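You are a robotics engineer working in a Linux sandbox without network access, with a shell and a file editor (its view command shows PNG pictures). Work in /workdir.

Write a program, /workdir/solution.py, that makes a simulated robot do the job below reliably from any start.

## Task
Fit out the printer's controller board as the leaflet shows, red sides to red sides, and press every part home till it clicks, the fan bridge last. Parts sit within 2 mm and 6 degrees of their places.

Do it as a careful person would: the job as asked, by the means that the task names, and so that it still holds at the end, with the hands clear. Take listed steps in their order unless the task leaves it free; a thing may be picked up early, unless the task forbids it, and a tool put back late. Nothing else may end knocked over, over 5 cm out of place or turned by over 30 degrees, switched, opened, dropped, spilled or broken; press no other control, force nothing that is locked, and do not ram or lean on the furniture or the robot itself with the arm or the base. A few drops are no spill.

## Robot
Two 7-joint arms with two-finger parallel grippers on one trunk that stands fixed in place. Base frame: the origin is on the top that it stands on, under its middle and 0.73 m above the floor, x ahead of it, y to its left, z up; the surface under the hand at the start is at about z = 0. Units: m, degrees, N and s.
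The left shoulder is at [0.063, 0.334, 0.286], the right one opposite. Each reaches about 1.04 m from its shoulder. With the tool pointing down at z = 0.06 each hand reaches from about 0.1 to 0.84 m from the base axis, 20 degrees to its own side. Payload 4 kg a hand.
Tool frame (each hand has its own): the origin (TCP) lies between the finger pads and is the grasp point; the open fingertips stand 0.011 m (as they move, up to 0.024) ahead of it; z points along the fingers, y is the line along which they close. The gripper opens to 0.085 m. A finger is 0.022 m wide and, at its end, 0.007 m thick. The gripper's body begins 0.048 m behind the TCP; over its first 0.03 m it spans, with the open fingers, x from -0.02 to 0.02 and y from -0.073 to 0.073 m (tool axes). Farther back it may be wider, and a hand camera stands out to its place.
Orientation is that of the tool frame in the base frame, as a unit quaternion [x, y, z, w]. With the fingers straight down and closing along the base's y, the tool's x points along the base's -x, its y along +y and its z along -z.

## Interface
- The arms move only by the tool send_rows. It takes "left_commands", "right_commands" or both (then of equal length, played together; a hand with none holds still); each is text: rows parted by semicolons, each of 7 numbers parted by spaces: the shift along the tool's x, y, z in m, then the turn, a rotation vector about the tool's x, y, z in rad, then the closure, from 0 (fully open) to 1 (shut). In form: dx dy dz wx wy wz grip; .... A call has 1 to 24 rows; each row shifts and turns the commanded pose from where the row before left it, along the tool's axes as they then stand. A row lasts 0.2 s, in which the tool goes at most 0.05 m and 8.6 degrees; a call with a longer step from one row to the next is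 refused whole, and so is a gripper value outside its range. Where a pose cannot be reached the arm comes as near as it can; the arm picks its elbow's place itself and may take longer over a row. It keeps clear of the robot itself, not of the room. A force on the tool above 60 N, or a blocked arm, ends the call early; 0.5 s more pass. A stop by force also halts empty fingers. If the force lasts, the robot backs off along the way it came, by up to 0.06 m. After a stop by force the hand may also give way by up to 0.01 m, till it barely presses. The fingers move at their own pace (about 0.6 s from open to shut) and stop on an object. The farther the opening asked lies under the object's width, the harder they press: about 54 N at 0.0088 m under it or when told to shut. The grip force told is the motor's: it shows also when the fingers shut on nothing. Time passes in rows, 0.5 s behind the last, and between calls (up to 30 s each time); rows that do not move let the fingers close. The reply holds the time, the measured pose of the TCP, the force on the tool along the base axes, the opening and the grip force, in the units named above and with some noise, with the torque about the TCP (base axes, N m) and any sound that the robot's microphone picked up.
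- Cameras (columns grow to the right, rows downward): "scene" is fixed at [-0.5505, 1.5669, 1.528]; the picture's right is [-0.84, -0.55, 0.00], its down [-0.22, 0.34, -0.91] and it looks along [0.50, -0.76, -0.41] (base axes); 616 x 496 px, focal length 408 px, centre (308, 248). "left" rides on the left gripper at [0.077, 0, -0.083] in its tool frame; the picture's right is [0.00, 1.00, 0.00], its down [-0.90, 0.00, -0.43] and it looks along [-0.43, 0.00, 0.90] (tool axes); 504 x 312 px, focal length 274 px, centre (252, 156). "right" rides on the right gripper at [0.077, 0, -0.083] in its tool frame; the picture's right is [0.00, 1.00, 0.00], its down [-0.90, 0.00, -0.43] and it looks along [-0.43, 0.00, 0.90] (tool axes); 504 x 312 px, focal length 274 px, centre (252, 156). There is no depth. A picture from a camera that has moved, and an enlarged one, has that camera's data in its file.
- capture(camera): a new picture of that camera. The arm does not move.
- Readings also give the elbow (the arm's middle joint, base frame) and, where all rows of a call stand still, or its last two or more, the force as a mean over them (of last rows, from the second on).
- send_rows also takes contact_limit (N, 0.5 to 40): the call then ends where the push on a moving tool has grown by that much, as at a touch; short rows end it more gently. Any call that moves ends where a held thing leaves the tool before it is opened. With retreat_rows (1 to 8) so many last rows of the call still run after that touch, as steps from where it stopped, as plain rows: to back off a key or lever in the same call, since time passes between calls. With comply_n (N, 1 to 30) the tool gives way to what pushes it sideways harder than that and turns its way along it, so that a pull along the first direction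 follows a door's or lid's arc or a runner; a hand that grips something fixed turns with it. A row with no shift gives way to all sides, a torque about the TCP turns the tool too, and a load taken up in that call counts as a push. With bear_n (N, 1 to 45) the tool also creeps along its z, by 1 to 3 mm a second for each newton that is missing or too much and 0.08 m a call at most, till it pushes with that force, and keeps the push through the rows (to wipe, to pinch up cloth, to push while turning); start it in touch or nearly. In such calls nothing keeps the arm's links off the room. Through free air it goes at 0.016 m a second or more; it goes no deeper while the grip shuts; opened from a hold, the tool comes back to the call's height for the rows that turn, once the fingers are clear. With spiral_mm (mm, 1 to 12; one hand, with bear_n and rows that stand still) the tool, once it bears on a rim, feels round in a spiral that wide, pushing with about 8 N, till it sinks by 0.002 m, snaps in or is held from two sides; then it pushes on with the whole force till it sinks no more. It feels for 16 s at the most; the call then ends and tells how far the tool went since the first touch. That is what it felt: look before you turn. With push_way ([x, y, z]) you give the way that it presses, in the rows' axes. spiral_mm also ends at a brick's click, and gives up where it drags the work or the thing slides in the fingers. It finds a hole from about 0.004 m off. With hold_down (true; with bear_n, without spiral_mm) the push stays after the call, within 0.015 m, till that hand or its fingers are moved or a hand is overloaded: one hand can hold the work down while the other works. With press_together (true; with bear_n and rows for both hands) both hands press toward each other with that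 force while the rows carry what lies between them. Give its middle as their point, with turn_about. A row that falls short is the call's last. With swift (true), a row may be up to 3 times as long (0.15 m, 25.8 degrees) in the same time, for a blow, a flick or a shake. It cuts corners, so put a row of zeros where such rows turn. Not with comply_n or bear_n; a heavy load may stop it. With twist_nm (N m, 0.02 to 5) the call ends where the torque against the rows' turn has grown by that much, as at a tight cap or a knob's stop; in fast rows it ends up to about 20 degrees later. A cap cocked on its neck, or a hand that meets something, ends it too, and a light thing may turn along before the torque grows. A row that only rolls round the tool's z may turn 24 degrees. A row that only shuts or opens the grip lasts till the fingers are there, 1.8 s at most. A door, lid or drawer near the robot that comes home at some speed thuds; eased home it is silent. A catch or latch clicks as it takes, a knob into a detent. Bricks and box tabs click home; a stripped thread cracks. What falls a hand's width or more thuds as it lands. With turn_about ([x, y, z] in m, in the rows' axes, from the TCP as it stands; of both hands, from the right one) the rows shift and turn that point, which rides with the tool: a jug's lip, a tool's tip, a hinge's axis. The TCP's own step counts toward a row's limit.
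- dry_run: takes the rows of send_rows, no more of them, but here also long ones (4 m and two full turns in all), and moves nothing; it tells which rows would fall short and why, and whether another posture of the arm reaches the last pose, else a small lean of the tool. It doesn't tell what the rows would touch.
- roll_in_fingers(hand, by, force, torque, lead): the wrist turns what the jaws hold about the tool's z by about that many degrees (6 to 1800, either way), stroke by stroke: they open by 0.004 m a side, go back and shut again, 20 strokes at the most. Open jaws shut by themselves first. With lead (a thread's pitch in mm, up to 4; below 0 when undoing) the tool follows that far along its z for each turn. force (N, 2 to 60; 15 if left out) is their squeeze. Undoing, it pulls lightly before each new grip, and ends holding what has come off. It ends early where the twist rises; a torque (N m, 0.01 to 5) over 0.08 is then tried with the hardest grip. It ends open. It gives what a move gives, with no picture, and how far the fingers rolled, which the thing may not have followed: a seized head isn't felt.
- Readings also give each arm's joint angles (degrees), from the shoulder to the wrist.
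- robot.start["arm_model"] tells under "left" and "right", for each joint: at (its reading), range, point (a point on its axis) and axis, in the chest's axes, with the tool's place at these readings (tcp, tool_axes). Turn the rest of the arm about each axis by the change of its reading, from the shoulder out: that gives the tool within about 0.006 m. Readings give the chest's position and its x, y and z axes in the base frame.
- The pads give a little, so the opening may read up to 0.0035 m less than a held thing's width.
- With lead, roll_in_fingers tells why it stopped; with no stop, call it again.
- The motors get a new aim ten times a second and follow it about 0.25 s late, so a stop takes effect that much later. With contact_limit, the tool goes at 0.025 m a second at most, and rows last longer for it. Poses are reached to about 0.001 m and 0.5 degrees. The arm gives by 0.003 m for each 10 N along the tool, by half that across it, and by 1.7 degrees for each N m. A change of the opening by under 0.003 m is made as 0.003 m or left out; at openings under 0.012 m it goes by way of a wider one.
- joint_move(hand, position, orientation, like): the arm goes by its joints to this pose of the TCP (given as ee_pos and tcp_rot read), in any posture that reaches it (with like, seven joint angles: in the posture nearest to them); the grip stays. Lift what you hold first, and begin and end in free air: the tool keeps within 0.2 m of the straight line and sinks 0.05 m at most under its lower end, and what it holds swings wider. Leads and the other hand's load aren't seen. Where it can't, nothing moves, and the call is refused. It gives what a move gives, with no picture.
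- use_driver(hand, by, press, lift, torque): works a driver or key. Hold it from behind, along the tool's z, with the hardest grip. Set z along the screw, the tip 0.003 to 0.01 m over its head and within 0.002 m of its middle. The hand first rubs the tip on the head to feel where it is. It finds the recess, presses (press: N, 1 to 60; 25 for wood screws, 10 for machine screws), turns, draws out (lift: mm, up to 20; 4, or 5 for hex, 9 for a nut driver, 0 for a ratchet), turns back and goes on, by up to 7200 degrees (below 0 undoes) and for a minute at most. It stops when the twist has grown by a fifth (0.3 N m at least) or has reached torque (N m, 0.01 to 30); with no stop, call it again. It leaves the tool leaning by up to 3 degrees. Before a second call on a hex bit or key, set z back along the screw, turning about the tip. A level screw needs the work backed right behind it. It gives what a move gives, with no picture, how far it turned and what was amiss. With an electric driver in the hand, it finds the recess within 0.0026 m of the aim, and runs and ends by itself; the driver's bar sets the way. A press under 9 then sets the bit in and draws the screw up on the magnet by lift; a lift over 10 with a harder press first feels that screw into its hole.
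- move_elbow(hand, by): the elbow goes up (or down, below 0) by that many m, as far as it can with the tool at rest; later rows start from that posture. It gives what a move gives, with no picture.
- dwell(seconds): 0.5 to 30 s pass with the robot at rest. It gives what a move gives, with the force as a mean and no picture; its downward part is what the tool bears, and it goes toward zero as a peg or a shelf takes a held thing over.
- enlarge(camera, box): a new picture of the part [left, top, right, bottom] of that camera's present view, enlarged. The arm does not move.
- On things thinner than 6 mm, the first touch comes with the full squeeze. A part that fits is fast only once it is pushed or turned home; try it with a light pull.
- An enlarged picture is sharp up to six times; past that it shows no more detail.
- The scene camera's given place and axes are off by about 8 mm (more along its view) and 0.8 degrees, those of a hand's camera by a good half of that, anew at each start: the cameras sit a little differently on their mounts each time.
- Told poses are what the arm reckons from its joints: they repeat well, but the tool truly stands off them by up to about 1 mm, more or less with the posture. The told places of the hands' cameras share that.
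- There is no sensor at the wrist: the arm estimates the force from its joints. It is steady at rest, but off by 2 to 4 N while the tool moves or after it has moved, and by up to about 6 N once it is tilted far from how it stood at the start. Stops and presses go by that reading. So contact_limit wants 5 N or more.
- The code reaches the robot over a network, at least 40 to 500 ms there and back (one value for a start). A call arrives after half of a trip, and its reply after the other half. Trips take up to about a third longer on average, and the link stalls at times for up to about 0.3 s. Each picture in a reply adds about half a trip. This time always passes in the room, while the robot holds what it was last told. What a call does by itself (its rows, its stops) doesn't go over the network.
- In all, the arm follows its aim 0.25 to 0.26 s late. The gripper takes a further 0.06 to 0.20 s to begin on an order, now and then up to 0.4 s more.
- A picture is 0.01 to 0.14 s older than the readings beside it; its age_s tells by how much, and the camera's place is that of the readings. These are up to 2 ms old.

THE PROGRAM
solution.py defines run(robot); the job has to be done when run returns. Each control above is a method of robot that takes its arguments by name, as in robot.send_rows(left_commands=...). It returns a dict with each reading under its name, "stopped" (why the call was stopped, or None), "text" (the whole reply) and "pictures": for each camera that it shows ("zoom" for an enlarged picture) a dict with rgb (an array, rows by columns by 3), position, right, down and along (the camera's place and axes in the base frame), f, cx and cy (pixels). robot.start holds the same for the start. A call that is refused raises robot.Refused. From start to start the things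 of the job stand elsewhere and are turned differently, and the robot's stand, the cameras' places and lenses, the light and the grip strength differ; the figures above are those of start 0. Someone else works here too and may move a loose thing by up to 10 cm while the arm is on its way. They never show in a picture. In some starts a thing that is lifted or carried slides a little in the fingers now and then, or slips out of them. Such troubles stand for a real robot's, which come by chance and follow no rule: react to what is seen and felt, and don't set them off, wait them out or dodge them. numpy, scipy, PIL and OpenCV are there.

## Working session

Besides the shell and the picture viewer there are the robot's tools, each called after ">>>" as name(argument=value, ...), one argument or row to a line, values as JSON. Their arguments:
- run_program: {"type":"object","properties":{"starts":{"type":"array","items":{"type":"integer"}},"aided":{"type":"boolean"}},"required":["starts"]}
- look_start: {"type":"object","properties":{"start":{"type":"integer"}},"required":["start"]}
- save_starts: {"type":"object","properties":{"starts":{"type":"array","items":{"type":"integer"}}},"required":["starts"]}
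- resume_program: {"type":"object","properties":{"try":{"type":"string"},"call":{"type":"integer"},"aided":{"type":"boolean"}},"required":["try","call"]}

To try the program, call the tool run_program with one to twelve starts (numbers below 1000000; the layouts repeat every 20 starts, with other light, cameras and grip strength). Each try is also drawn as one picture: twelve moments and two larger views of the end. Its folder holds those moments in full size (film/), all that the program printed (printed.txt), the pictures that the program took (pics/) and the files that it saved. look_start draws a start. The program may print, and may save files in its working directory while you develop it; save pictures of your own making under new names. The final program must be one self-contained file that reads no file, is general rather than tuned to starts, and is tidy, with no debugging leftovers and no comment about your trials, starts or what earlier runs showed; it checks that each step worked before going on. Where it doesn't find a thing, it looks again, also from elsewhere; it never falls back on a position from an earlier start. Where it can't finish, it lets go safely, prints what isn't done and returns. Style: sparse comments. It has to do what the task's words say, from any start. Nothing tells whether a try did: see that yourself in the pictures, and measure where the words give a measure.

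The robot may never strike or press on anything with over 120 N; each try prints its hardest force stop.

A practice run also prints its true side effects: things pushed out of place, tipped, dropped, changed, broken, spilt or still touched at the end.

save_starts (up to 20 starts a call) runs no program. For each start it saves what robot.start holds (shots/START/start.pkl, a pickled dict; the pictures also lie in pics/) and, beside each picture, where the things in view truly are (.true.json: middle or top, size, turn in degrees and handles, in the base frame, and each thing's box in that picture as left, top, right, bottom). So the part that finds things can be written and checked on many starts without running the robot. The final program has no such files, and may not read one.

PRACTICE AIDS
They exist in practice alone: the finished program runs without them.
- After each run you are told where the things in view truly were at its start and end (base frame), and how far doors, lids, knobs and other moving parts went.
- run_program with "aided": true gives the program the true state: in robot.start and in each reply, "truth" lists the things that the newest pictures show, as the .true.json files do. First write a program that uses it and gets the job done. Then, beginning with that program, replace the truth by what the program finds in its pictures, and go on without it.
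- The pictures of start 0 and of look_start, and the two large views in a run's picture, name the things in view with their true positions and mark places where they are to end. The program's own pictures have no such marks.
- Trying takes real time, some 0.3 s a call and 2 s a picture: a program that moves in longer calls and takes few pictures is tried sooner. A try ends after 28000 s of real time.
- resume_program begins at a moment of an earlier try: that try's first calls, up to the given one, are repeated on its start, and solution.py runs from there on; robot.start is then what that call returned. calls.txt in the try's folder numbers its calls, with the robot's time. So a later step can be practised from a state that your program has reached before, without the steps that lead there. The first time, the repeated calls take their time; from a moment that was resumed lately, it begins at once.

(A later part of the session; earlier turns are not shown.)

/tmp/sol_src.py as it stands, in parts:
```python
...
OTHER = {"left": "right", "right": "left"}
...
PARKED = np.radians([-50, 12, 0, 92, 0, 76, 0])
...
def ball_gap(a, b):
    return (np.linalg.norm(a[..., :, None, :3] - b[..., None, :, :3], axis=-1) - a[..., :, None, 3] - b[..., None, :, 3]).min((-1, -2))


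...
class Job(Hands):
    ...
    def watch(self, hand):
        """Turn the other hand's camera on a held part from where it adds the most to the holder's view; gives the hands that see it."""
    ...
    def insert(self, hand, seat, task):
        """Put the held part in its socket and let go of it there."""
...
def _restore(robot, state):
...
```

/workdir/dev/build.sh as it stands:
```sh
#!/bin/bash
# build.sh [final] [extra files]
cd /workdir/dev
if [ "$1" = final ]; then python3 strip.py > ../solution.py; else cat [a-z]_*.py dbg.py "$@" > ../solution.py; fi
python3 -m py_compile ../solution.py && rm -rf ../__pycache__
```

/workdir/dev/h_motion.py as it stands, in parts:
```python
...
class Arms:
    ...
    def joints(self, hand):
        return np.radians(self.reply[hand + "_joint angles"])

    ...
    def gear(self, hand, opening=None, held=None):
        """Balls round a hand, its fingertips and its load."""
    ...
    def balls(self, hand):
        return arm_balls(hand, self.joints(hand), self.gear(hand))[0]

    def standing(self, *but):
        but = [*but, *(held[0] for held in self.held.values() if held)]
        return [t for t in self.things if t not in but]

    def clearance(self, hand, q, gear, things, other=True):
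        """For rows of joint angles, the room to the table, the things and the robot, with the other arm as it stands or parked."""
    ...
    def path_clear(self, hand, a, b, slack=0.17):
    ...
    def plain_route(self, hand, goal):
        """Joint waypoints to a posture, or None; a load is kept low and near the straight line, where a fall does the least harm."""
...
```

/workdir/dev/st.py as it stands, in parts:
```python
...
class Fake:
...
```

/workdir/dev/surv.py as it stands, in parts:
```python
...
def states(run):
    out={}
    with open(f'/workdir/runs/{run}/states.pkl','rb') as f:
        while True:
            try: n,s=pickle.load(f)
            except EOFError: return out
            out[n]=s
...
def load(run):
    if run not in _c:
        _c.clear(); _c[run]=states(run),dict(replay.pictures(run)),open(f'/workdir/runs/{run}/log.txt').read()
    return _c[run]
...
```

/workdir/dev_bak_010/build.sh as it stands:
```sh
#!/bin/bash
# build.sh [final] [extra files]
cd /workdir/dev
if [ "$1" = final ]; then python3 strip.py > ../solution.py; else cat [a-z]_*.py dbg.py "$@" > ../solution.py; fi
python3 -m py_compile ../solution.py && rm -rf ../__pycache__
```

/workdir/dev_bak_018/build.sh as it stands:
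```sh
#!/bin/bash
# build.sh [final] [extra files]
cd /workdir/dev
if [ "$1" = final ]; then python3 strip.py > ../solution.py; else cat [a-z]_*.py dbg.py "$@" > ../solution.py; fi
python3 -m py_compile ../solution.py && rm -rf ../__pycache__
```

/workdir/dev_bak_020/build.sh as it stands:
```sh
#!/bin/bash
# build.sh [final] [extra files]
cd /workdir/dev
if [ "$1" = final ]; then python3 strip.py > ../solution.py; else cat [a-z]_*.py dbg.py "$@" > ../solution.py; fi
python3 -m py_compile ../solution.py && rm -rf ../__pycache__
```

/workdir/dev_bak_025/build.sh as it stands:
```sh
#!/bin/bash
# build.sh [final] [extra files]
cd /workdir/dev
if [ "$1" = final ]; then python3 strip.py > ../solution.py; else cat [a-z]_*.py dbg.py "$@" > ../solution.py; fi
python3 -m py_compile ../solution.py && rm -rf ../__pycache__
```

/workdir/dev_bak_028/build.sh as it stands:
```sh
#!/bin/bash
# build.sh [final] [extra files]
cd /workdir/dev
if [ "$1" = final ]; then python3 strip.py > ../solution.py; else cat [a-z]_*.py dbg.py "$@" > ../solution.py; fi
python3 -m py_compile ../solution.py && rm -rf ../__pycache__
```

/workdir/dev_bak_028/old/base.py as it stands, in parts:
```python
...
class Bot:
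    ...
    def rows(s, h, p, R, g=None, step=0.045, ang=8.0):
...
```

```bash
cd /workdir; cat > /tmp/watch.py <<'EOF'
import sys,glob,re,collections,pickle; sys.path.insert(0,'/workdir/dev'); import surv, numpy as np, st
m=surv.m; rows=[]
for d in sorted(sum([glob.glob(f'/workdir/runs/{p}*') for p in sys.argv[1:]],[])):
    run=d.split('/')[-1]; log=open(d+'/log.txt').read(); S=surv.states(run)
    for x in re.finditer(r'\[(\d+) \d+s\] watch (\d+) (\d+) ([\d.]+)',log):
        j=m._restore(st.Fake(),S[int(x[1])]); h=[h for h in m.HANDS if j.held[h]][0]; w=m.OTHER[h]
        c=m.ball_gap(j.balls(w),j.balls(h))
        parked=np.r_[m.PARKED[:6], j.joints(w)[6].clip(-2.8,2.8)]
        plain=j.plain_route(w,parked) is not None
        az=int(x[2]) if w=='left' else (360-int(x[2]))%360
        rows.append((run,int(x[1]),j.held[h][0].name,w,az,int(x[3]),float(x[4]),round(c*1000),plain))
pickle.dump(rows,open('/tmp/watch.pkl','wb'))
print(len(rows),sorted(collections.Counter((r[4],r[8]) for r in rows).items()))
print(np.percentile([r[7] for r in rows],[0,5,10,25,50]))
for r in rows:
    if r[4]>180 or r[7]<28 or not r[8]: print(r)
EOF
python3 /tmp/watch.py 032 033 028 | cat
```

```text
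154 [((0, True), 1), ((30, False), 1), ((60, False), 2), ((60, True), 6), ((90, False), 11), ((90, True), 61), ((120, False), 2), ((120, True), 3), ((150, False), 5), ((150, True), 1), ((180, False), 5), ((270, False), 2), ((300, False), 51), ((330, False), 2), ((330, True), 1)]
[18. 22. 23. 25. 34.]
('028_start14', 251, 'blue driver', 'right', 300, 48, 0.5305, 28, False)
('028_start14', 354, 'blue driver', 'left', 150, 72, 0.4884, 223, False)
('028_start14', 438, 'gold driver', 'right', 300, 48, 0.5406, 22, False)
('028_start14', 615, 'blue fuse', 'right', 300, 60, 0.5473, 23, False)
('028_start14', 975, 'relay', 'left', 300, 60, 0.6949, 27, False)
('028_start14', 1195, 'plug', 'right', 90, 60, 0.9, 25, True)
('028_start14', 1296, 'plug', 'left', 300, 60, 0.5828, 25, False)
('028_start14', 1353, 'stick', 'left', 300, 48, 0.7129, 24, False)
('028_start14', 1445, 'stick', 'right', 300, 60, 0.6174, 31, False)
('028_start14', 1743, 'bridge', 'left', 300, 48, 0.6718, 20, False)
('028_start16', 642, 'blue driver', 'left', 90, 60, 0.8729, 24, True)
('028_start16', 2330, 'red fuse', 'left', 270, 36, 0.6454, 18, False)
('028_start16', 2682, 'relay', 'left', 90, 60, 0.8833, 27, True)
('028_start16', 2779, 'plug', 'left', 90, 60, 0.8927, 22, True)
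('028_start16', 2845, 'stick', 'right', 330, 36, 0.4699, 52, False)
('028_start18', 270, 'blue driver', 'left', 90, 60, 0.8565, 23, True)
('028_start18', 384, 'blue driver', 'right', 90, 60, 0.8827, 121, False)
('028_start18', 573, 'red fuse', 'left', 90, 60, 0.7582, 21, True)
('028_start18', 656, 'blue fuse', 'right', 300, 60, 0.5587, 22, False)
('028_start18', 836, 'plug', 'right', 300, 72, 0.6153, 29, False)
('028_start18', 905, 'stick', 'left', 300, 60, 0.6784, 25, False)
('028_start18', 964, 'bridge', 'left', 180, 48, 0.9144, 31, False)
('028_start24', 177, 'blue driver', 'left', 300, 60, 0.6248, 20, False)
('028_start24', 264, 'blue driver', 'right', 300, 36, 0.4598, 33, False)
('028_start24', 905, 'blue driver', 'left', 300, 60, 0.6682, 23, False)
('028_start24', 1469, 'blue fuse', 'left', 300, 72, 0.6591, 34, False)
('028_start24', 1551, 'relay', 'right', 300, 48, 0.593, 29, False)
('028_start24', 1684, 'plug', 'left', 270, 60, 0.8928, 26, False)
('028_start24', 1748, 'stick', 'right', 300, 60, 0.7108, 26, False)
('028_start24', 1820, 'bridge', 'left', 60, 60, 0.7586, 22, True)
('028_start33', 174, 'blue driver', 'right', 300, 36, 0.5229, 29, False)
('028_start33', 305, 'blue driver', 'right', 90, 72, 0.826, 51, False)
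('028_start33', 611, 'gold driver', 'right', 300, 60, 0.6797, 24, False)
('028_start33', 733, 'red fuse', 'right', 90, 60, 0.794, 33, False)
('028_start33', 813, 'blue fuse', 'right', 90, 60, 0.7937, 34, False)
('028_start33', 1166, 'relay', 'right', 90, 60, 0.9991, 37, False)
('028_start33', 1249, 'plug', 'right', 90, 60, 0.8928, 23, True)
('028_start39', 261, 'blue driver', 'right', 300, 60, 0.6281, 23, False)
('028_start39', 687, 'blue fuse', 'right', 300, 60, 0.5815, 23, False)
('032_start16', 1146, 'relay', 'left', 90, 60, 0.882, 26, True)
('032_start16', 1337, 'plug', 'left', 90, 48, 0.8953, 22, True)
('032_start16', 1401, 'stick', 'right', 330, 36, 0.42, 55, False)
('032_start16', 1462, 'bridge', 'right', 60, 60, 0.7681, 45, False)
('032_start21', 264, 'blue driver', 'right', 90, 60, 0.845, 32, False)
('032_start21', 786, 'blue driver', 'left', 150, 72, 0.7727, 244, False)
('032_start21', 901, 'gold driver', 'left', 300, 48, 0.5132, 25, False)
('032_start21', 1057, 'red fuse', 'left', 300, 48, 0.3996, 26, False)
('032_start21', 1425, 'stick', 'left', 300, 48, 0.6279, 23, False)
('032_start21', 1489, 'bridge', 'left', 180, 48, 0.9385, 31, False)
('032_start30', 653, 'blue fuse', 'right', 300, 60, 0.5478, 23, False)
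('032_start30', 747, 'relay', 'left', 300, 60, 0.6848, 26, False)
('032_start30', 844, 'plug', 'left', 300, 60, 0.5234, 23, False)
('032_start30', 903, 'stick', 'left', 300, 60, 0.7189, 26, False)
('032_start30', 970, 'bridge', 'left', 150, 72, 0.6423, 253, False)
('032_start33', 143, 'blue driver', 'left', 180, 72, 0.8661, 101, False)
('032_start33', 232, 'blue driver', 'right', 90, 72, 0.8476, 50, False)
('032_start33', 957, 'red fuse', 'right', 30, 60, 0.3576, 29, False)
('032_start33', 1039, 'blue fuse', 'right', 90, 60, 0.7743, 34, False)
('032_start33', 1117, 'relay', 'right', 90, 60, 0.9048, 37, False)
('032_start33', 1206, 'plug', 'right', 90, 60, 0.8882, 23, True)
('032_start33', 1264, 'stick', 'right', 60, 72, 0.7317, 45, False)
('032_start35', 171, 'blue driver', 'left', 300, 48, 0.5257, 28, False)
('032_start35', 2351, 'relay', 'left', 90, 60, 0.8755, 26, True)
('032_start35', 2447, 'plug', 'right', 300, 36, 0.3927, 19, False)
('032_start35', 2504, 'stick', 'right', 300, 48, 0.7522, 30, False)
('032_start39', 255, 'blue driver', 'right', 300, 60, 0.6184, 22, False)
('032_start39', 431, 'blue driver', 'left', 150, 72, 0.5295, 215, False)
('032_start39', 564, 'gold driver', 'right', 300, 60, 0.6761, 24, False)
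('032_start39', 869, 'relay', 'right', 300, 60, 0.8358, 26, False)
('032_start39', 993, 'plug', 'right', 300, 60, 0.564, 23, False)
('032_start39', 1120, 'bridge', 'left', 60, 60, 0.7554, 22, True)
('033_start40', 640, 'blue driver', 'left', 300, 60, 0.5623, 23, False)
('033_start40', 935, 'blue driver', 'right', 120, 72, 0.6871, 237, False)
('033_start40', 1137, 'gold driver', 'right', 180, 72, 0.8369, 55, False)
('033_start40', 1340, 'red fuse', 'left', 330, 48, 0.4401, 24, True)
('033_start40', 2166, 'relay', 'left', 90, 60, 0.974, 25, True)
('033_start40', 2332, 'plug', 'left', 150, 72, 0.3609, 123, False)
('033_start40', 2645, 'stick', 'right', 300, 48, 0.6399, 27, False)
('033_start40', 2707, 'bridge', 'left', 180, 72, 0.7986, 144, False)
('033_start43', 914, 'blue driver', 'left', 300, 48, 0.5074, 21, False)
('033_start43', 1307, 'red fuse', 'right', 300, 60, 0.5813, 23, False)
('033_start43', 1646, 'blue fuse', 'left', 300, 72, 0.6345, 24, False)
('033_start43', 2551, 'plug', 'left', 300, 60, 0.5172, 23, False)
('033_start43', 2795, 'stick', 'right', 300, 72, 0.7405, 40, False)
('033_start43', 3187, 'bridge', 'right', 90, 60, 0.9633, 31, False)
('033_start46', 515, 'blue driver', 'right', 300, 36, 0.4447, 32, False)
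('033_start46', 1872, 'blue fuse', 'right', 90, 60, 0.8876, 35, False)
('033_start46', 1961, 'relay', 'left', 300, 72, 0.7416, 42, False)
('033_start46', 2155, 'plug', 'right', 300, 60, 0.5483, 23, False)
('033_start46', 2210, 'stick', 'right', 300, 60, 0.695, 26, False)
('033_start46', 2351, 'bridge', 'left', 300, 60, 0.8099, 32, False)
('033_start55', 275, 'blue driver', 'right', 120, 72, 0.3838, 39, False)
('033_start55', 468, 'blue driver', 'left', 300, 60, 0.6317, 22, False)
('033_start55', 1186, 'blue driver', 'left', 300, 60, 0.6373, 23, False)
('033_start55', 2237, 'relay', 'left', 90, 60, 0.9734, 25, True)
('033_start55', 2424, 'plug', 'right', 300, 36, 0.418, 21, False)
('033_start55', 2590, 'stick', 'left', 300, 72, 0.7248, 36, False)
```

```bash
cd /workdir; cat > /tmp/watch2.py <<'EOF'
import sys,glob,re,collections,pickle; sys.path.insert(0,'/workdir/dev'); import surv, numpy as np, st
m=surv.m; rows=pickle.load(open('/tmp/watch.pkl','rb')); last=None; out=[]
for r in rows:
    if r[8]: continue
    run,n,name,w=r[:4]
    if run!=last: S=surv.states(run); log=open(f'/workdir/runs/{run}/log.txt').read(); last=run
    s=[int(x) for x in re.findall(r'\[(\d+) \d+s\] #\d+ seated',log) if int(x)>n]
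    if not s or s[0]>n+90: continue
    q=lambda k: np.radians(S[k]['reply'][w+'_joint angles'])
    k=n
    while np.abs(q(k)-q(n)).max()<0.05: k-=1
    res=[]
    for c in (n,s[0],s[0]+1):
        j=m._restore(st.Fake(),S[c]); Q=q(n)+(q(k)-q(n))*np.linspace(0,1,30)[:,None]
        cl=j.clearance(w,Q,j.gear(w),j.standing())
        res+=[int(j.path_clear(w,q(n),q(k))),round(cl[0]*1000),round(cl.min()*1000)]
    out.append(res); 
    if not (res[3] and res[6]): print(r[:6],res)
print(np.mean(out,0))
EOF
python3 /tmp/watch2.py | cat
```

```text
('028_start14', 1445, 'stick', 'right', 300, 60) [1, 21, 20, 1, 24, 20, 0, 27, 19]
('028_start18', 905, 'stick', 'left', 300, 60) [1, 15, 15, 1, 22, 22, 0, 23, 18]
('032_start30', 653, 'blue fuse', 'right', 300, 60) [1, 13, 13, 0, 18, 17, 1, 18, 18]
('032_start30', 903, 'stick', 'left', 300, 60) [1, 16, 16, 1, 17, 17, 0, 17, 17]
('032_start30', 970, 'bridge', 'left', 150, 72) [0, 45, 45, 0, 45, 45, 0, 45, 45]
('032_start39', 431, 'blue driver', 'left', 150, 72) [0, 26, 20, 0, 26, 20, 0, 26, 20]
('033_start40', 935, 'blue driver', 'right', 120, 72) [0, 28, 16, 0, 28, 16, 0, 28, 16]
('033_start43', 1646, 'blue fuse', 'left', 300, 72) [1, 14, 14, 1, 5, 5, 0, 8, 1]
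('033_start46', 2210, 'stick', 'right', 300, 60) [1, 16, 16, 1, 22, 21, 0, 14, 14]
('033_start55', 468, 'blue driver', 'left', 300, 60) [1, 12, 12, 1, 10, 10, 0, 8, 5]
('033_start55', 1186, 'blue driver', 'left', 300, 60) [1, 13, 13, 1, 16, 16, 0, 20, 19]
('033_start55', 2590, 'stick', 'left', 300, 72) [1, 26, 21, 0, 25, 16, 0, 13, 12]
[ 0.938 19.173 18.16   0.938 19.802 18.679  0.864 15.654 14.16 ]
```

```bash
cd /workdir; dev/build.sh stress.txt; rm -rf runs/028*/pics runs/031*/pics; mkdir -p dev_bak_034; cp dev/*.py dev_bak_034
```

```text
(no output)
```

>>> run_program(
  starts=[42,45,47,48],
)

```text
start 42: the program ran to its end; ended at 10489 s after 5824 calls; force stops 1, the hardest at 60 N; side effects: none; picture: runs/034_start42/film.png
truly, at the start (base frame, m): blue motor driver middle [0.397, 0.259, 0.007], turned -35.0 degrees; blue motor driver middle [0.231, 0.035, 0.011], turned -80.0 degrees; gold motor driver middle [0.335, 0.251, 0.007], turned 121.0 degrees; red fuse middle [0.159, 0.011, 0.002], turned 25.0 degrees; blue fuse middle [0.209, 0.194, 0.016], turned 60.0 degrees; grey relay middle [0.165, 0.148, 0.008], turned -3.0 degrees; green terminal plug middle [0.384, 0.334, 0.007], turned 128.0 degrees; memory stick middle [0.284, 0.391, 0.028], turned -90.0 degrees; fan bridge middle [0.076, 0.158, 0.022], turned -52.0 degrees; controller leaflet middle [0.522, 0.161, 0.133], turned -90.0 degrees; fuse holder middle [0.285, -0.015, 0.008], turned -90.0 degrees; driver holder middle [0.229, 0.391, 0.008], turned -90.0 degrees
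truly, at the end (base frame, m): blue motor driver middle [0.23, -0.338, 0.009], turned -34.0 degrees; blue motor driver middle [0.286, 0.217, 0.025], turned -89.0 degrees; blue motor driver middle [0.286, 0.189, 0.025], turned -90.0 degrees; gold motor driver middle [0.286, 0.133, 0.025], turned -90.0 degrees; grey relay middle [0.232, 0.196, 0.03], turned -90.0 degrees; green terminal plug middle [0.226, 0.157, 0.025], turned 89.0 degrees; memory stick middle [0.232, 0.119, 0.032], turned 90.0 degrees; fan bridge middle [0.395, -0.201, 0.022], turned -105.0 degrees; red scrap tray middle [0.3, -0.595, 0.012], turned -90.0 degrees; feed knob middle [0.28, -0.405, 0.087], turned -90.0 degrees; extruder cover middle [0.28, -0.405, 0.072], turned -90.0 degrees; black thumb nut middle [0.28, -0.366, 0.083], turned -90.0 degrees; extruder leaflet middle [0.529, -0.406, 0.133], turned -90.0 degrees; driver holder middle [0.228, 0.391, 0.008], turned -90.0 degrees
Not fitted: blue driver, bridge. Last setback: no blue driver is to be seen.

start 45: the program ran to its end; ended at 3866 s after 2065 calls; force stops 0; side effects: none; picture: runs/034_start45/film.png
truly, at the start (base frame, m): blue motor driver middle [0.203, 0.265, 0.012], turned 89.0 degrees; blue motor driver middle [0.175, 0.1, 0.007], turned 25.0 degrees; blue motor driver middle [0.068, 0.082, 0.007], turned -115.0 degrees; gold motor driver middle [0.203, -0.061, 0.007], turned -24.0 degrees; blue fuse middle [0.292, -0.165, 0.007], turned 32.0 degrees; grey relay middle [0.157, -0.218, 0.008], turned -170.0 degrees; green terminal plug middle [0.135, -0.093, 0.007], turned -142.0 degrees; memory stick middle [0.316, 0.329, 0.028], turned -71.0 degrees; fan bridge middle [0.352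, 0.023, 0.022], turned 49.0 degrees; controller leaflet middle [0.529, 0.075, 0.133], turned -90.0 degrees; fuse holder middle [0.301, -0.134, 0.008], turned -72.0 degrees; driver holder middle [0.264, 0.311, 0.008], turned -71.0 degrees; gearbox leaflet middle [0.731, 0.095, 0.133], turned 90.0 degrees
truly, at the end (base frame, m): blue motor driver middle [0.286, 0.089, 0.025], turned -90.0 degrees; blue motor driver middle [0.286, 0.117, 0.025], turned -90.0 degrees; blue motor driver middle [0.286, 0.061, 0.025], turned -90.0 degrees; gold motor driver middle [0.286, 0.033, 0.025], turned -90.0 degrees; red fuse middle [0.246, 0.133, 0.024], turned 90.0 degrees; blue fuse middle [0.224, 0.133, 0.024], turned -90.0 degrees; grey relay middle [0.232, 0.095, 0.029], turned -90.0 degrees; green terminal plug middle [0.226, 0.057, 0.025], turned -90.0 degrees; memory stick middle [0.232, 0.019, 0.032], turned 90.0 degrees; fan bridge middle [0.286, 0.075, 0.033], turned 90.0 degrees; feed knob middle [0.28, -0.505, 0.087], turned -90.0 degrees; extruder cover middle [0.28, -0.505, 0.072], turned -90.0 degrees; black thumb nut middle [0.28, -0.466, 0.083], turned -90.0 degrees; red scrap tray middle [0.3, -0.695, 0.012], turned -90.0 degrees; extruder leaflet middle [0.529, -0.505, 0.133], turned -90.0 degrees; driver holder middle [0.264, 0.311, 0.008], turned -71.0 degrees
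All parts are fitted.

start 47: the program ran to its end; ended at 6146 s after 3112 calls; force stops 0; side effects: none; picture: runs/034_start47/film.png
truly, at the start (base frame, m): blue motor driver middle [0.198, 0.312, 0.007], turned 179.0 degrees; blue motor driver middle [0.281, 0.102, 0.007], turned 42.0 degrees; blue motor driver middle [0.164, 0.236, 0.007], turned 8.0 degrees; gold motor driver middle [0.372, 0.271, 0.007], turned 109.0 degrees; blue fuse middle [0.395, -0.203, 0.002], turned -19.0 degrees; grey relay middle [0.382, -0.13, 0.008], turned -100.0 degrees; green terminal plug middle [0.098, -0.168, 0.007], turned -101.0 degrees; memory stick middle [0.34, 0.165, 0.028], turned -90.0 degrees; fan bridge middle [0.369, 0.001, 0.022], turned -102.0 degrees; controller leaflet middle [0.529, -0.025, 0.133], turned -90.0 degrees; fuse holder middle [0.285, -0.215, 0.008], turned -90.0 degrees; gearbox leaflet middle [0.731, -0.005, 0.133], turned 90.0 degrees; driver holder middle [0.285, 0.165, 0.008], turned -90.0 degrees
truly, at the end (base frame, m): red fuse middle [0.246, 0.033, 0.024], turned 90.0 degrees; blue fuse middle [0.224, 0.033, 0.024], turned -90.0 degrees; grey relay middle [0.232, -0.005, 0.029], turned -90.0 degrees; green terminal plug middle [0.226, -0.043, 0.025], turned 90.0 degrees; memory stick middle [0.232, -0.081, 0.032], turned -90.0 degrees; fan bridge middle [0.286, -0.025, 0.033], turned -90.0 degrees; feed knob middle [0.28, -0.605, 0.087], turned -90.0 degrees; black thumb nut middle [0.28, -0.566, 0.083], turned -90.0 degrees; extruder cover middle [0.28, -0.605, 0.072], turned -90.0 degrees; extruder leaflet middle [0.528, -0.605, 0.133], turned -90.0 degrees; red scrap tray middle [0.3, -0.795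, 0.012], turned -90.0 degrees; new drive gear middle [0.25, -0.455, 0.01], turned -90.0 degrees
All parts are fitted.

start 48: the program ran to its end; ended at 8602 s after 4169 calls; force stops 0; side effects: none; picture: runs/034_start48/film.png
truly, at the start (base frame, m): blue motor driver middle [0.236, 0.494, 0.011], turned 47.0 degrees; blue motor driver middle [0.086, 0.197, 0.007], turned -109.0 degrees; blue motor driver middle [0.236, 0.356, 0.011], turned -130.0 degrees; gold motor driver middle [0.306, 0.538, 0.007], turned 3.0 degrees; blue fuse middle [0.184, -0.072, 0.002], turned -152.0 degrees; grey relay middle [0.102, 0.112, 0.008], turned 9.0 degrees; green terminal plug middle [0.288, 0.08, 0.012], turned 171.0 degrees; fan bridge middle [0.377, 0.213, 0.022], turned 103.0 degrees; fuse holder middle [0.283, 0.05, 0.008], turned -93.0 degrees; controller leaflet middle [0.529, 0.225, 0.133], turned -90.0 degrees; driver holder middle [0.202, 0.434, 0.008], turned -119.0 degrees; black thumb nut middle [0.28, -0.316, 0.083], turned -90.0 degrees
truly, at the end (base frame, m): blue motor driver middle [0.286, 0.211, 0.025], turned -90.0 degrees; blue motor driver middle [0.286, 0.239, 0.025], turned -90.0 degrees; blue motor driver middle [0.286, 0.267, 0.025], turned -90.0 degrees; gold motor driver middle [0.286, 0.183, 0.025], turned -90.0 degrees; blue fuse middle [0.498, 0.002, 0.002], turned 42.0 degrees; grey relay middle [0.232, 0.246, 0.029], turned -90.0 degrees; green terminal plug middle [0.226, 0.207, 0.025], turned 90.0 degrees; memory stick middle [0.232, 0.169, 0.032], turned 90.0 degrees; fan bridge middle [0.377, 0.211, 0.022], turned 104.0 degrees; red scrap tray middle [0.3, -0.545, 0.012], turned -90.0 degrees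; feed knob middle [0.28, -0.355, 0.087], turned -90.0 degrees; extruder cover middle [0.28, -0.355, 0.072], turned -90.0 degrees; driver holder middle [0.202, 0.434, 0.008], turned -119.0 degrees; black thumb nut middle [0.28, -0.316, 0.083], turned -90.0 degrees; extruder leaflet middle [0.531, -0.361, 0.133], turned -90.0 degrees
Not fitted: blue fuse, bridge. Last setback: the blue fuse is not where it was.
```

```bash
cd /workdir; ls dev; wc -l dev/[a-z]_*.py; ls runs | tail -12; df -h /workdir | tail -1
```

```text
a_geom.py
b_model.py
board.pkl
br.py
build.sh
c_arm.py
cmp.py
col.pkl
colstat.py
d_things.py
dbg.py
driver.pkl
e_edges.py
ed.py
f_colour.py
fitbig.py
fitboard.py
fitparts.py
fuse.pkl
g_find.py
gt.pkl
gt.py
h_motion.py
held.py
hold.py
i_grasp.py
j_look.py
k_job.py
l_job.py
lg.py
log.txt
mos.py
off.py
old
pk.py
plug.pkl
relay.pkl
replay.py
show.py
sm.sh
st.py
stick.pkl
stress.txt
strip.py
surv.py
testfind.py
tmp_collect.py
vv.sh
    65 dev/a_geom.py
    88 dev/b_model.py
   127 dev/c_arm.py
    90 dev/d_things.py
   102 dev/e_edges.py
   142 dev/f_colour.py
   253 dev/g_find.py
   243 dev/h_motion.py
   142 dev/i_grasp.py
   198 dev/j_look.py
   269 dev/k_job.py
   240 dev/l_job.py
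  1959 total
032_start30
032_start33
032_start35
032_start39
033_start40
033_start43
033_start46
033_start55
034_start42
034_start45
034_start47
034_start48
/dev/vda        252G  7.9G   74G  10% /
```

```bash
cd /workdir; cat dev/l_job.py
```

```text
# ---------------------------------------------------------------- the job

GIVE, MOST_PUSH = 0.13 * MM, 48
# Beside Trouble, what a picture with nothing to fit in it raises.
SETBACKS = (Trouble, ValueError, IndexError, cv2.error)


def beyond(values, limit):
    return values - np.clip(values, -limit, limit)


class Job(Hands):

    def __init__(self, robot):
        super().__init__(robot)
        self.done, self.stale, self.setback = [], False, None

    def seat_poses(self, task):
        T = self.board.pose @ pose(np.array(task.place) * MM)
        return [T] if task.name in KEYED else [T, T @ HALF_TURN]

    def seats_for(self, part):
        return self.seat_poses(next(task for task in SEATS if task.name == part.name and task not in self.done))

    def watch(self, hand):
        """Turn the other hand's camera on a held part from where it adds the most to the holder's view; gives the hands that see it."""
        (part, grasp), watcher, tool = self.held[hand], OTHER[hand], self.tool(hand)
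        foot, screens = part.pose[:3, 3], [(finger_shape(grasp.width), tool), *nearby(self.standing(), part.middle, 0.1)]

        def worth(azimuth, lean):
            eye = apply(view_pose(foot, 0.25, azimuth, lean), CAMERA[:3, 3])
            return in_sight(part, eye, screens) * (1 - (unit(eye - foot) @ unit(apply(tool, CAMERA[:3, 3]) - foot)) ** 2)

        self.spread(watcher)
        distances = np.array([0.19, 0.25, 0.32, 0.42]) + 0.5 * part.shape.radius
        for azimuth, lean in sorted(itertools.product(range(0, 360, 30), (72, 60, 48, 36)), key=lambda a: -worth(*a)):
            if self.face(watcher, foot - 0.008 * UP, [azimuth], lean, distances, self.board) is not None:
                debug("watch", azimuth, lean, worth(azimuth, lean))
                return [hand, watcher]
        return [hand]

    def board_views(self, hands, part):
        return [self.register(self.picture(h, part.middle - 0.007 * UP, 0.03 + 1.7 * part.shape.radius)) for h in hands]

    def align(self, hand, cameras, hover):
        """Bring the held part to a pose over its socket, by sight."""
        part, grasp = self.held[hand]
        for height in (0.012, 0, 0, 0):
            self.move(hand, shifted(hover, height * UP) @ grasp.local, 0.005, exact=not height, contact_limit=6)
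            before = part.pose
            self.measure(hand, self.board_views(cameras, part), wander=0.2)
            if not height and gap(part.pose, before) < 0.8 * MM and angle(part.pose, before) < 1.5:
                break
        self.move(hand, shifted(hover, -1.5 * MM * UP) @ grasp.local, exact=True)

    def press(self, hand, goal):
        """Push down toward a tool pose, giving way to the sides, till it clicks or will go no farther; then ease off."""
        zero, clicks, aim, extra = self.force(hand), self.clicks, self.tool(hand)[:3, 3], 1
        for _ in range(40):
            force, ahead = self.force(hand) - zero, goal[:3, 3] - self.tool(hand)[:3, 3]
            debug("  press", -ahead / MM, force, self.clicks - clicks)
            if force[2] > MOST_PUSH or ahead[2] > 4 * MM or extra == 0:
                break
            extra -= self.clicks > clicks
            aside = GIVE * beyond(force, 2.5) + 0.6 * beyond(ahead, 0.6 * MM)
            step = np.r_[0.6 * ahead[:2], -1.3 * MM] if force[2] < 4 else np.r_[aside[:2], -1.8 * MM]
            aim = aim + step
            if self.shift(hand, step):
                return self.clicks > clicks
        self.shift(hand, self.tool(hand)[:3, 3] - aim)
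        debug("  eased", (self.tool(hand)[:3, 3] - goal[:3, 3]) / MM, self.force(hand) - zero)
        return self.clicks > clicks

    def insert(self, hand, seat, task):
        """Put the held part in its socket and let go of it there."""
        part, grasp = self.held[hand]
        start, postures = self.reaches(hand, part, seat, grasp, True)
        if not postures:
            raise Trouble(f"the {part.name} cannot be put in as it is held")
        self.travel(hand, start, postures)
        depth = (task.rim - task.place[2]) * MM
        hover = shifted(seat, UP * (depth + 3 * MM))
        self.move(hand, shifted(hover, 0.012 * UP) @ grasp.local, contact_limit=10)
        cameras = self.watch(hand)
        for proud in (4 * MM, depth - 2 * MM, depth - 1.5 * MM):
            self.align(hand, cameras, hover)
            debug("aligned", part.name, hand, "half-turned" if angle(seat, self.board.pose) > 90 else "")
            clicked = self.press(hand, seat @ grasp.local)
            if clicked:
                break
            self.measure(hand, self.board_views(cameras, part), wander=0.2)
            debug("no click", untwist(inv(seat) @ part.pose) * np.repeat([1000, 57.3], 3))
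            if gap(part.pose, seat) < proud and angle(part.pose, seat) < 5:
                break
            self.move(hand, shifted(self.tool(hand), 0.012 * UP), 0.004)
        else:
            raise Trouble(f"the {part.name} does not go in")
        self.record(task, part, clicked)
        self.let_go(hand)
        self.confirm(hand, cameras, part, seat, task)

    def record(self, task, part, home):
        part.loose = not home
        self.done = [t for t in self.done if t != task] + [task] * bool(home)

    def sits(self, cameras, part, seat):
        """Whether a part is seen at its seat."""
        part.pose, others = seat, nearby(self.standing(part), apply(seat, part.shape.middle), 0.1)
        views = self.board_views(cameras, part)
        fits = [fit_edges(part.shape, shifted(seat, UP * z * MM), views, REACHES[2:], (1, 1, 2, 2, 2, 2), others, 0.2) for z in (0, 2, 4)]
        T, support = max(fits, key=lambda f: f[1] - 15 * gap(f[0], seat))
        debug_fit("seated", part, T, support, views)
        return support > 0.45 and gap(T, seat) < 1.5 * MM and angle(T, seat) < 5

    def confirm(self, hand, cameras, part, seat, task):
        """Look at a part in its socket; press it with the fingertips if it has not clicked or stands proud."""
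        seen = self.sits(cameras, part, seat)
        self.park(OTHER[hand])
        self.line(hand, backed(self.tool(hand), 0.04))
        if seen and task in self.done:
            return
        stance = self.fingertip_stance(part, apply(seat, [UP * part.shape.hi[:, 2].max()]))
        if not stance:
            raise Trouble(f"the {part.name} cannot be pressed")
        hand, T, postures = stance
        self.fingertips_over(hand, shifted(T, 0.005 * UP), postures)
        clicked = self.press(hand, T)
        self.move(hand, backed(T, 0.06))
        self.record(task, part, clicked or task in self.done)
        self.inspect(part)
        debug("pushed", clicked, untwist(inv(seat) @ part.pose) * np.repeat([1000, 57.3], 3))
        off = min(gap(part.pose, S) / (2 * MM) + angle(part.pose, S) / 12 for S in self.seat_poses(task))
        self.record(task, part, off < (2.6 if task in self.done else 0.8))

    def neighbours(self, shape, T, reach):
        """The loose things within reach of a shape at a pose, the nearest first."""
        gaps = {t: t.shape.distance(apply(inv(t.pose) @ T, shape.corners)).min() for t in self.things if t.loose}
        return sorted((t for t in gaps if gaps[t] < reach), key=gaps.get)

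    def cost_without(self, other, part):
        self.things.remove(other)
        cost = self.plan(part, part.pose).cost
        self.things.append(other)
        return cost

    def set_aside(self, part):
        """Move a part to open table; where it is hard to grip, move what hems it in, or drag it."""
        plan = self.plan(part, part.pose)
        for other in self.neighbours(part.shape, part.pose, 0.06) if plan.cost > 10 else ():
            if other is not part and self.cost_without(other, part) + self.plan(other, other.pose).cost < plan.cost:
                self.inspect(other)
                part, plan = other, self.plan(other, other.pose)
                break
        way = plan.cost > 24 and (plan.cost == np.inf or self.random.random() < 0.5) and self.drag_way(part)
        if way:
            return self.drag(part, *way)
        if plan.cost == np.inf:
            raise Trouble(f"the {part.name} cannot be got at")
        debug("aside", part.name, part.middle, plan.cost, plan.hand, plan.grasp.width, plan.grasp.opening, lean(part.pose @ plan.grasp.local))
        self.pick(part, plan.hand, plan.grasp)
        self.put_down(plan.hand, self.seats_for(part))

    def tidy_hands(self):
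        """Bring both hands up and have them empty."""
        for hand in HANDS:
            if self.held[hand] and not self.holds(hand, self.held[hand][1].width):
                self.things.remove(self.held[hand][0])
                self.held[hand], self.stale = None, True
            if self.tool(hand)[2, 3] < 0.08:
                self.line(hand, shifted(self.tool(hand), UP * (0.1 - self.tool(hand)[2, 3])), 0.01)
        for hand in HANDS:
            if self.held[hand]:
                self.put_down(hand, self.seats_for(self.held[hand][0]))

    def loose(self, name):
        return [t for t in self.things if t.loose and t.name == name]

    def advance(self, task, attempt):
        """Fit a part, or take one step that makes this easier."""
        self.tidy_hands()
        if self.stale or not self.loose(task.name):
            self.survey(elsewhere=not self.stale or attempt % 4 == 3)
            self.stale = False
        seats, parts = self.seat_poses(task), self.loose(task.name)
        # A part that stays missing may lie under the bridge.
        in_the_way = self.neighbours(SHAPES[task.name], seats[0], 0.02) if parts else self.loose("bridge") * (attempt % 3 == 2)
        if not parts + in_the_way:
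            raise Trouble(f"no {task.name} is to be seen")
        part = in_the_way[0] if in_the_way else min(parts, key=lambda p: self.plan(p, p.pose, seats).cost)
        for bridge in self.loose("bridge"):
            part = bridge if in_sight(part, part.middle + UP, [(bridge.shape, bridge.pose)]) < 0.7 else part
        self.inspect(part)
        if part.name != task.name or len(in_the_way) > 1:
            return self.set_aside(part)
        cost, hand, grasp, seat = self.plan(part, part.pose, seats)
        if cost >= min(self.plan(part, part.pose).cost + 9 + attempt, 24):
            return self.set_aside(part)
        debug("plan", task.name, part.middle, round(cost, 1), hand, grasp.width, grasp.opening, lean(part.pose @ grasp.local), seat is None)
        self.pick(part, hand, grasp, seat is not None)
        if seat is None:
            seat, hand = self.hand_over(hand, seats), OTHER[hand]
        self.insert(hand, seat, task)

    def persist(self, step, tries):
        """Repeat a step till it tells that it is done."""
        for attempt in range(tries):
            try:
                if step(attempt):
                    return True
            except SETBACKS as setback:
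                debug_trouble(setback)
                self.setback = setback
                self.stale |= isinstance(setback, Lost) or attempt % 4 == 1
        return False

    def fit(self, task):
        return self.persist(lambda attempt: task in self.done or self.advance(task, attempt), 12)

    def finish(self):
        self.tidy_hands()
        for hand in HANDS:
            self.park(hand)
        return True

    def work(self):
        if self.persist(lambda _: self.set_up(), 3):
            for task in SEATS[:-1] * 2:
                self.fit(task)
            if len(self.done) == len(SEATS) - 1:
                self.fit(SEATS[-1])
        self.persist(lambda _: self.finish(), 3)


def run(robot):
    job = Job(robot)
    job.work()
    missing = ", ".join(task.name for task in SEATS if task not in job.done)
    print(f"Not fitted: {missing}. Last setback: {job.setback}." if missing else "All parts are fitted.")
```

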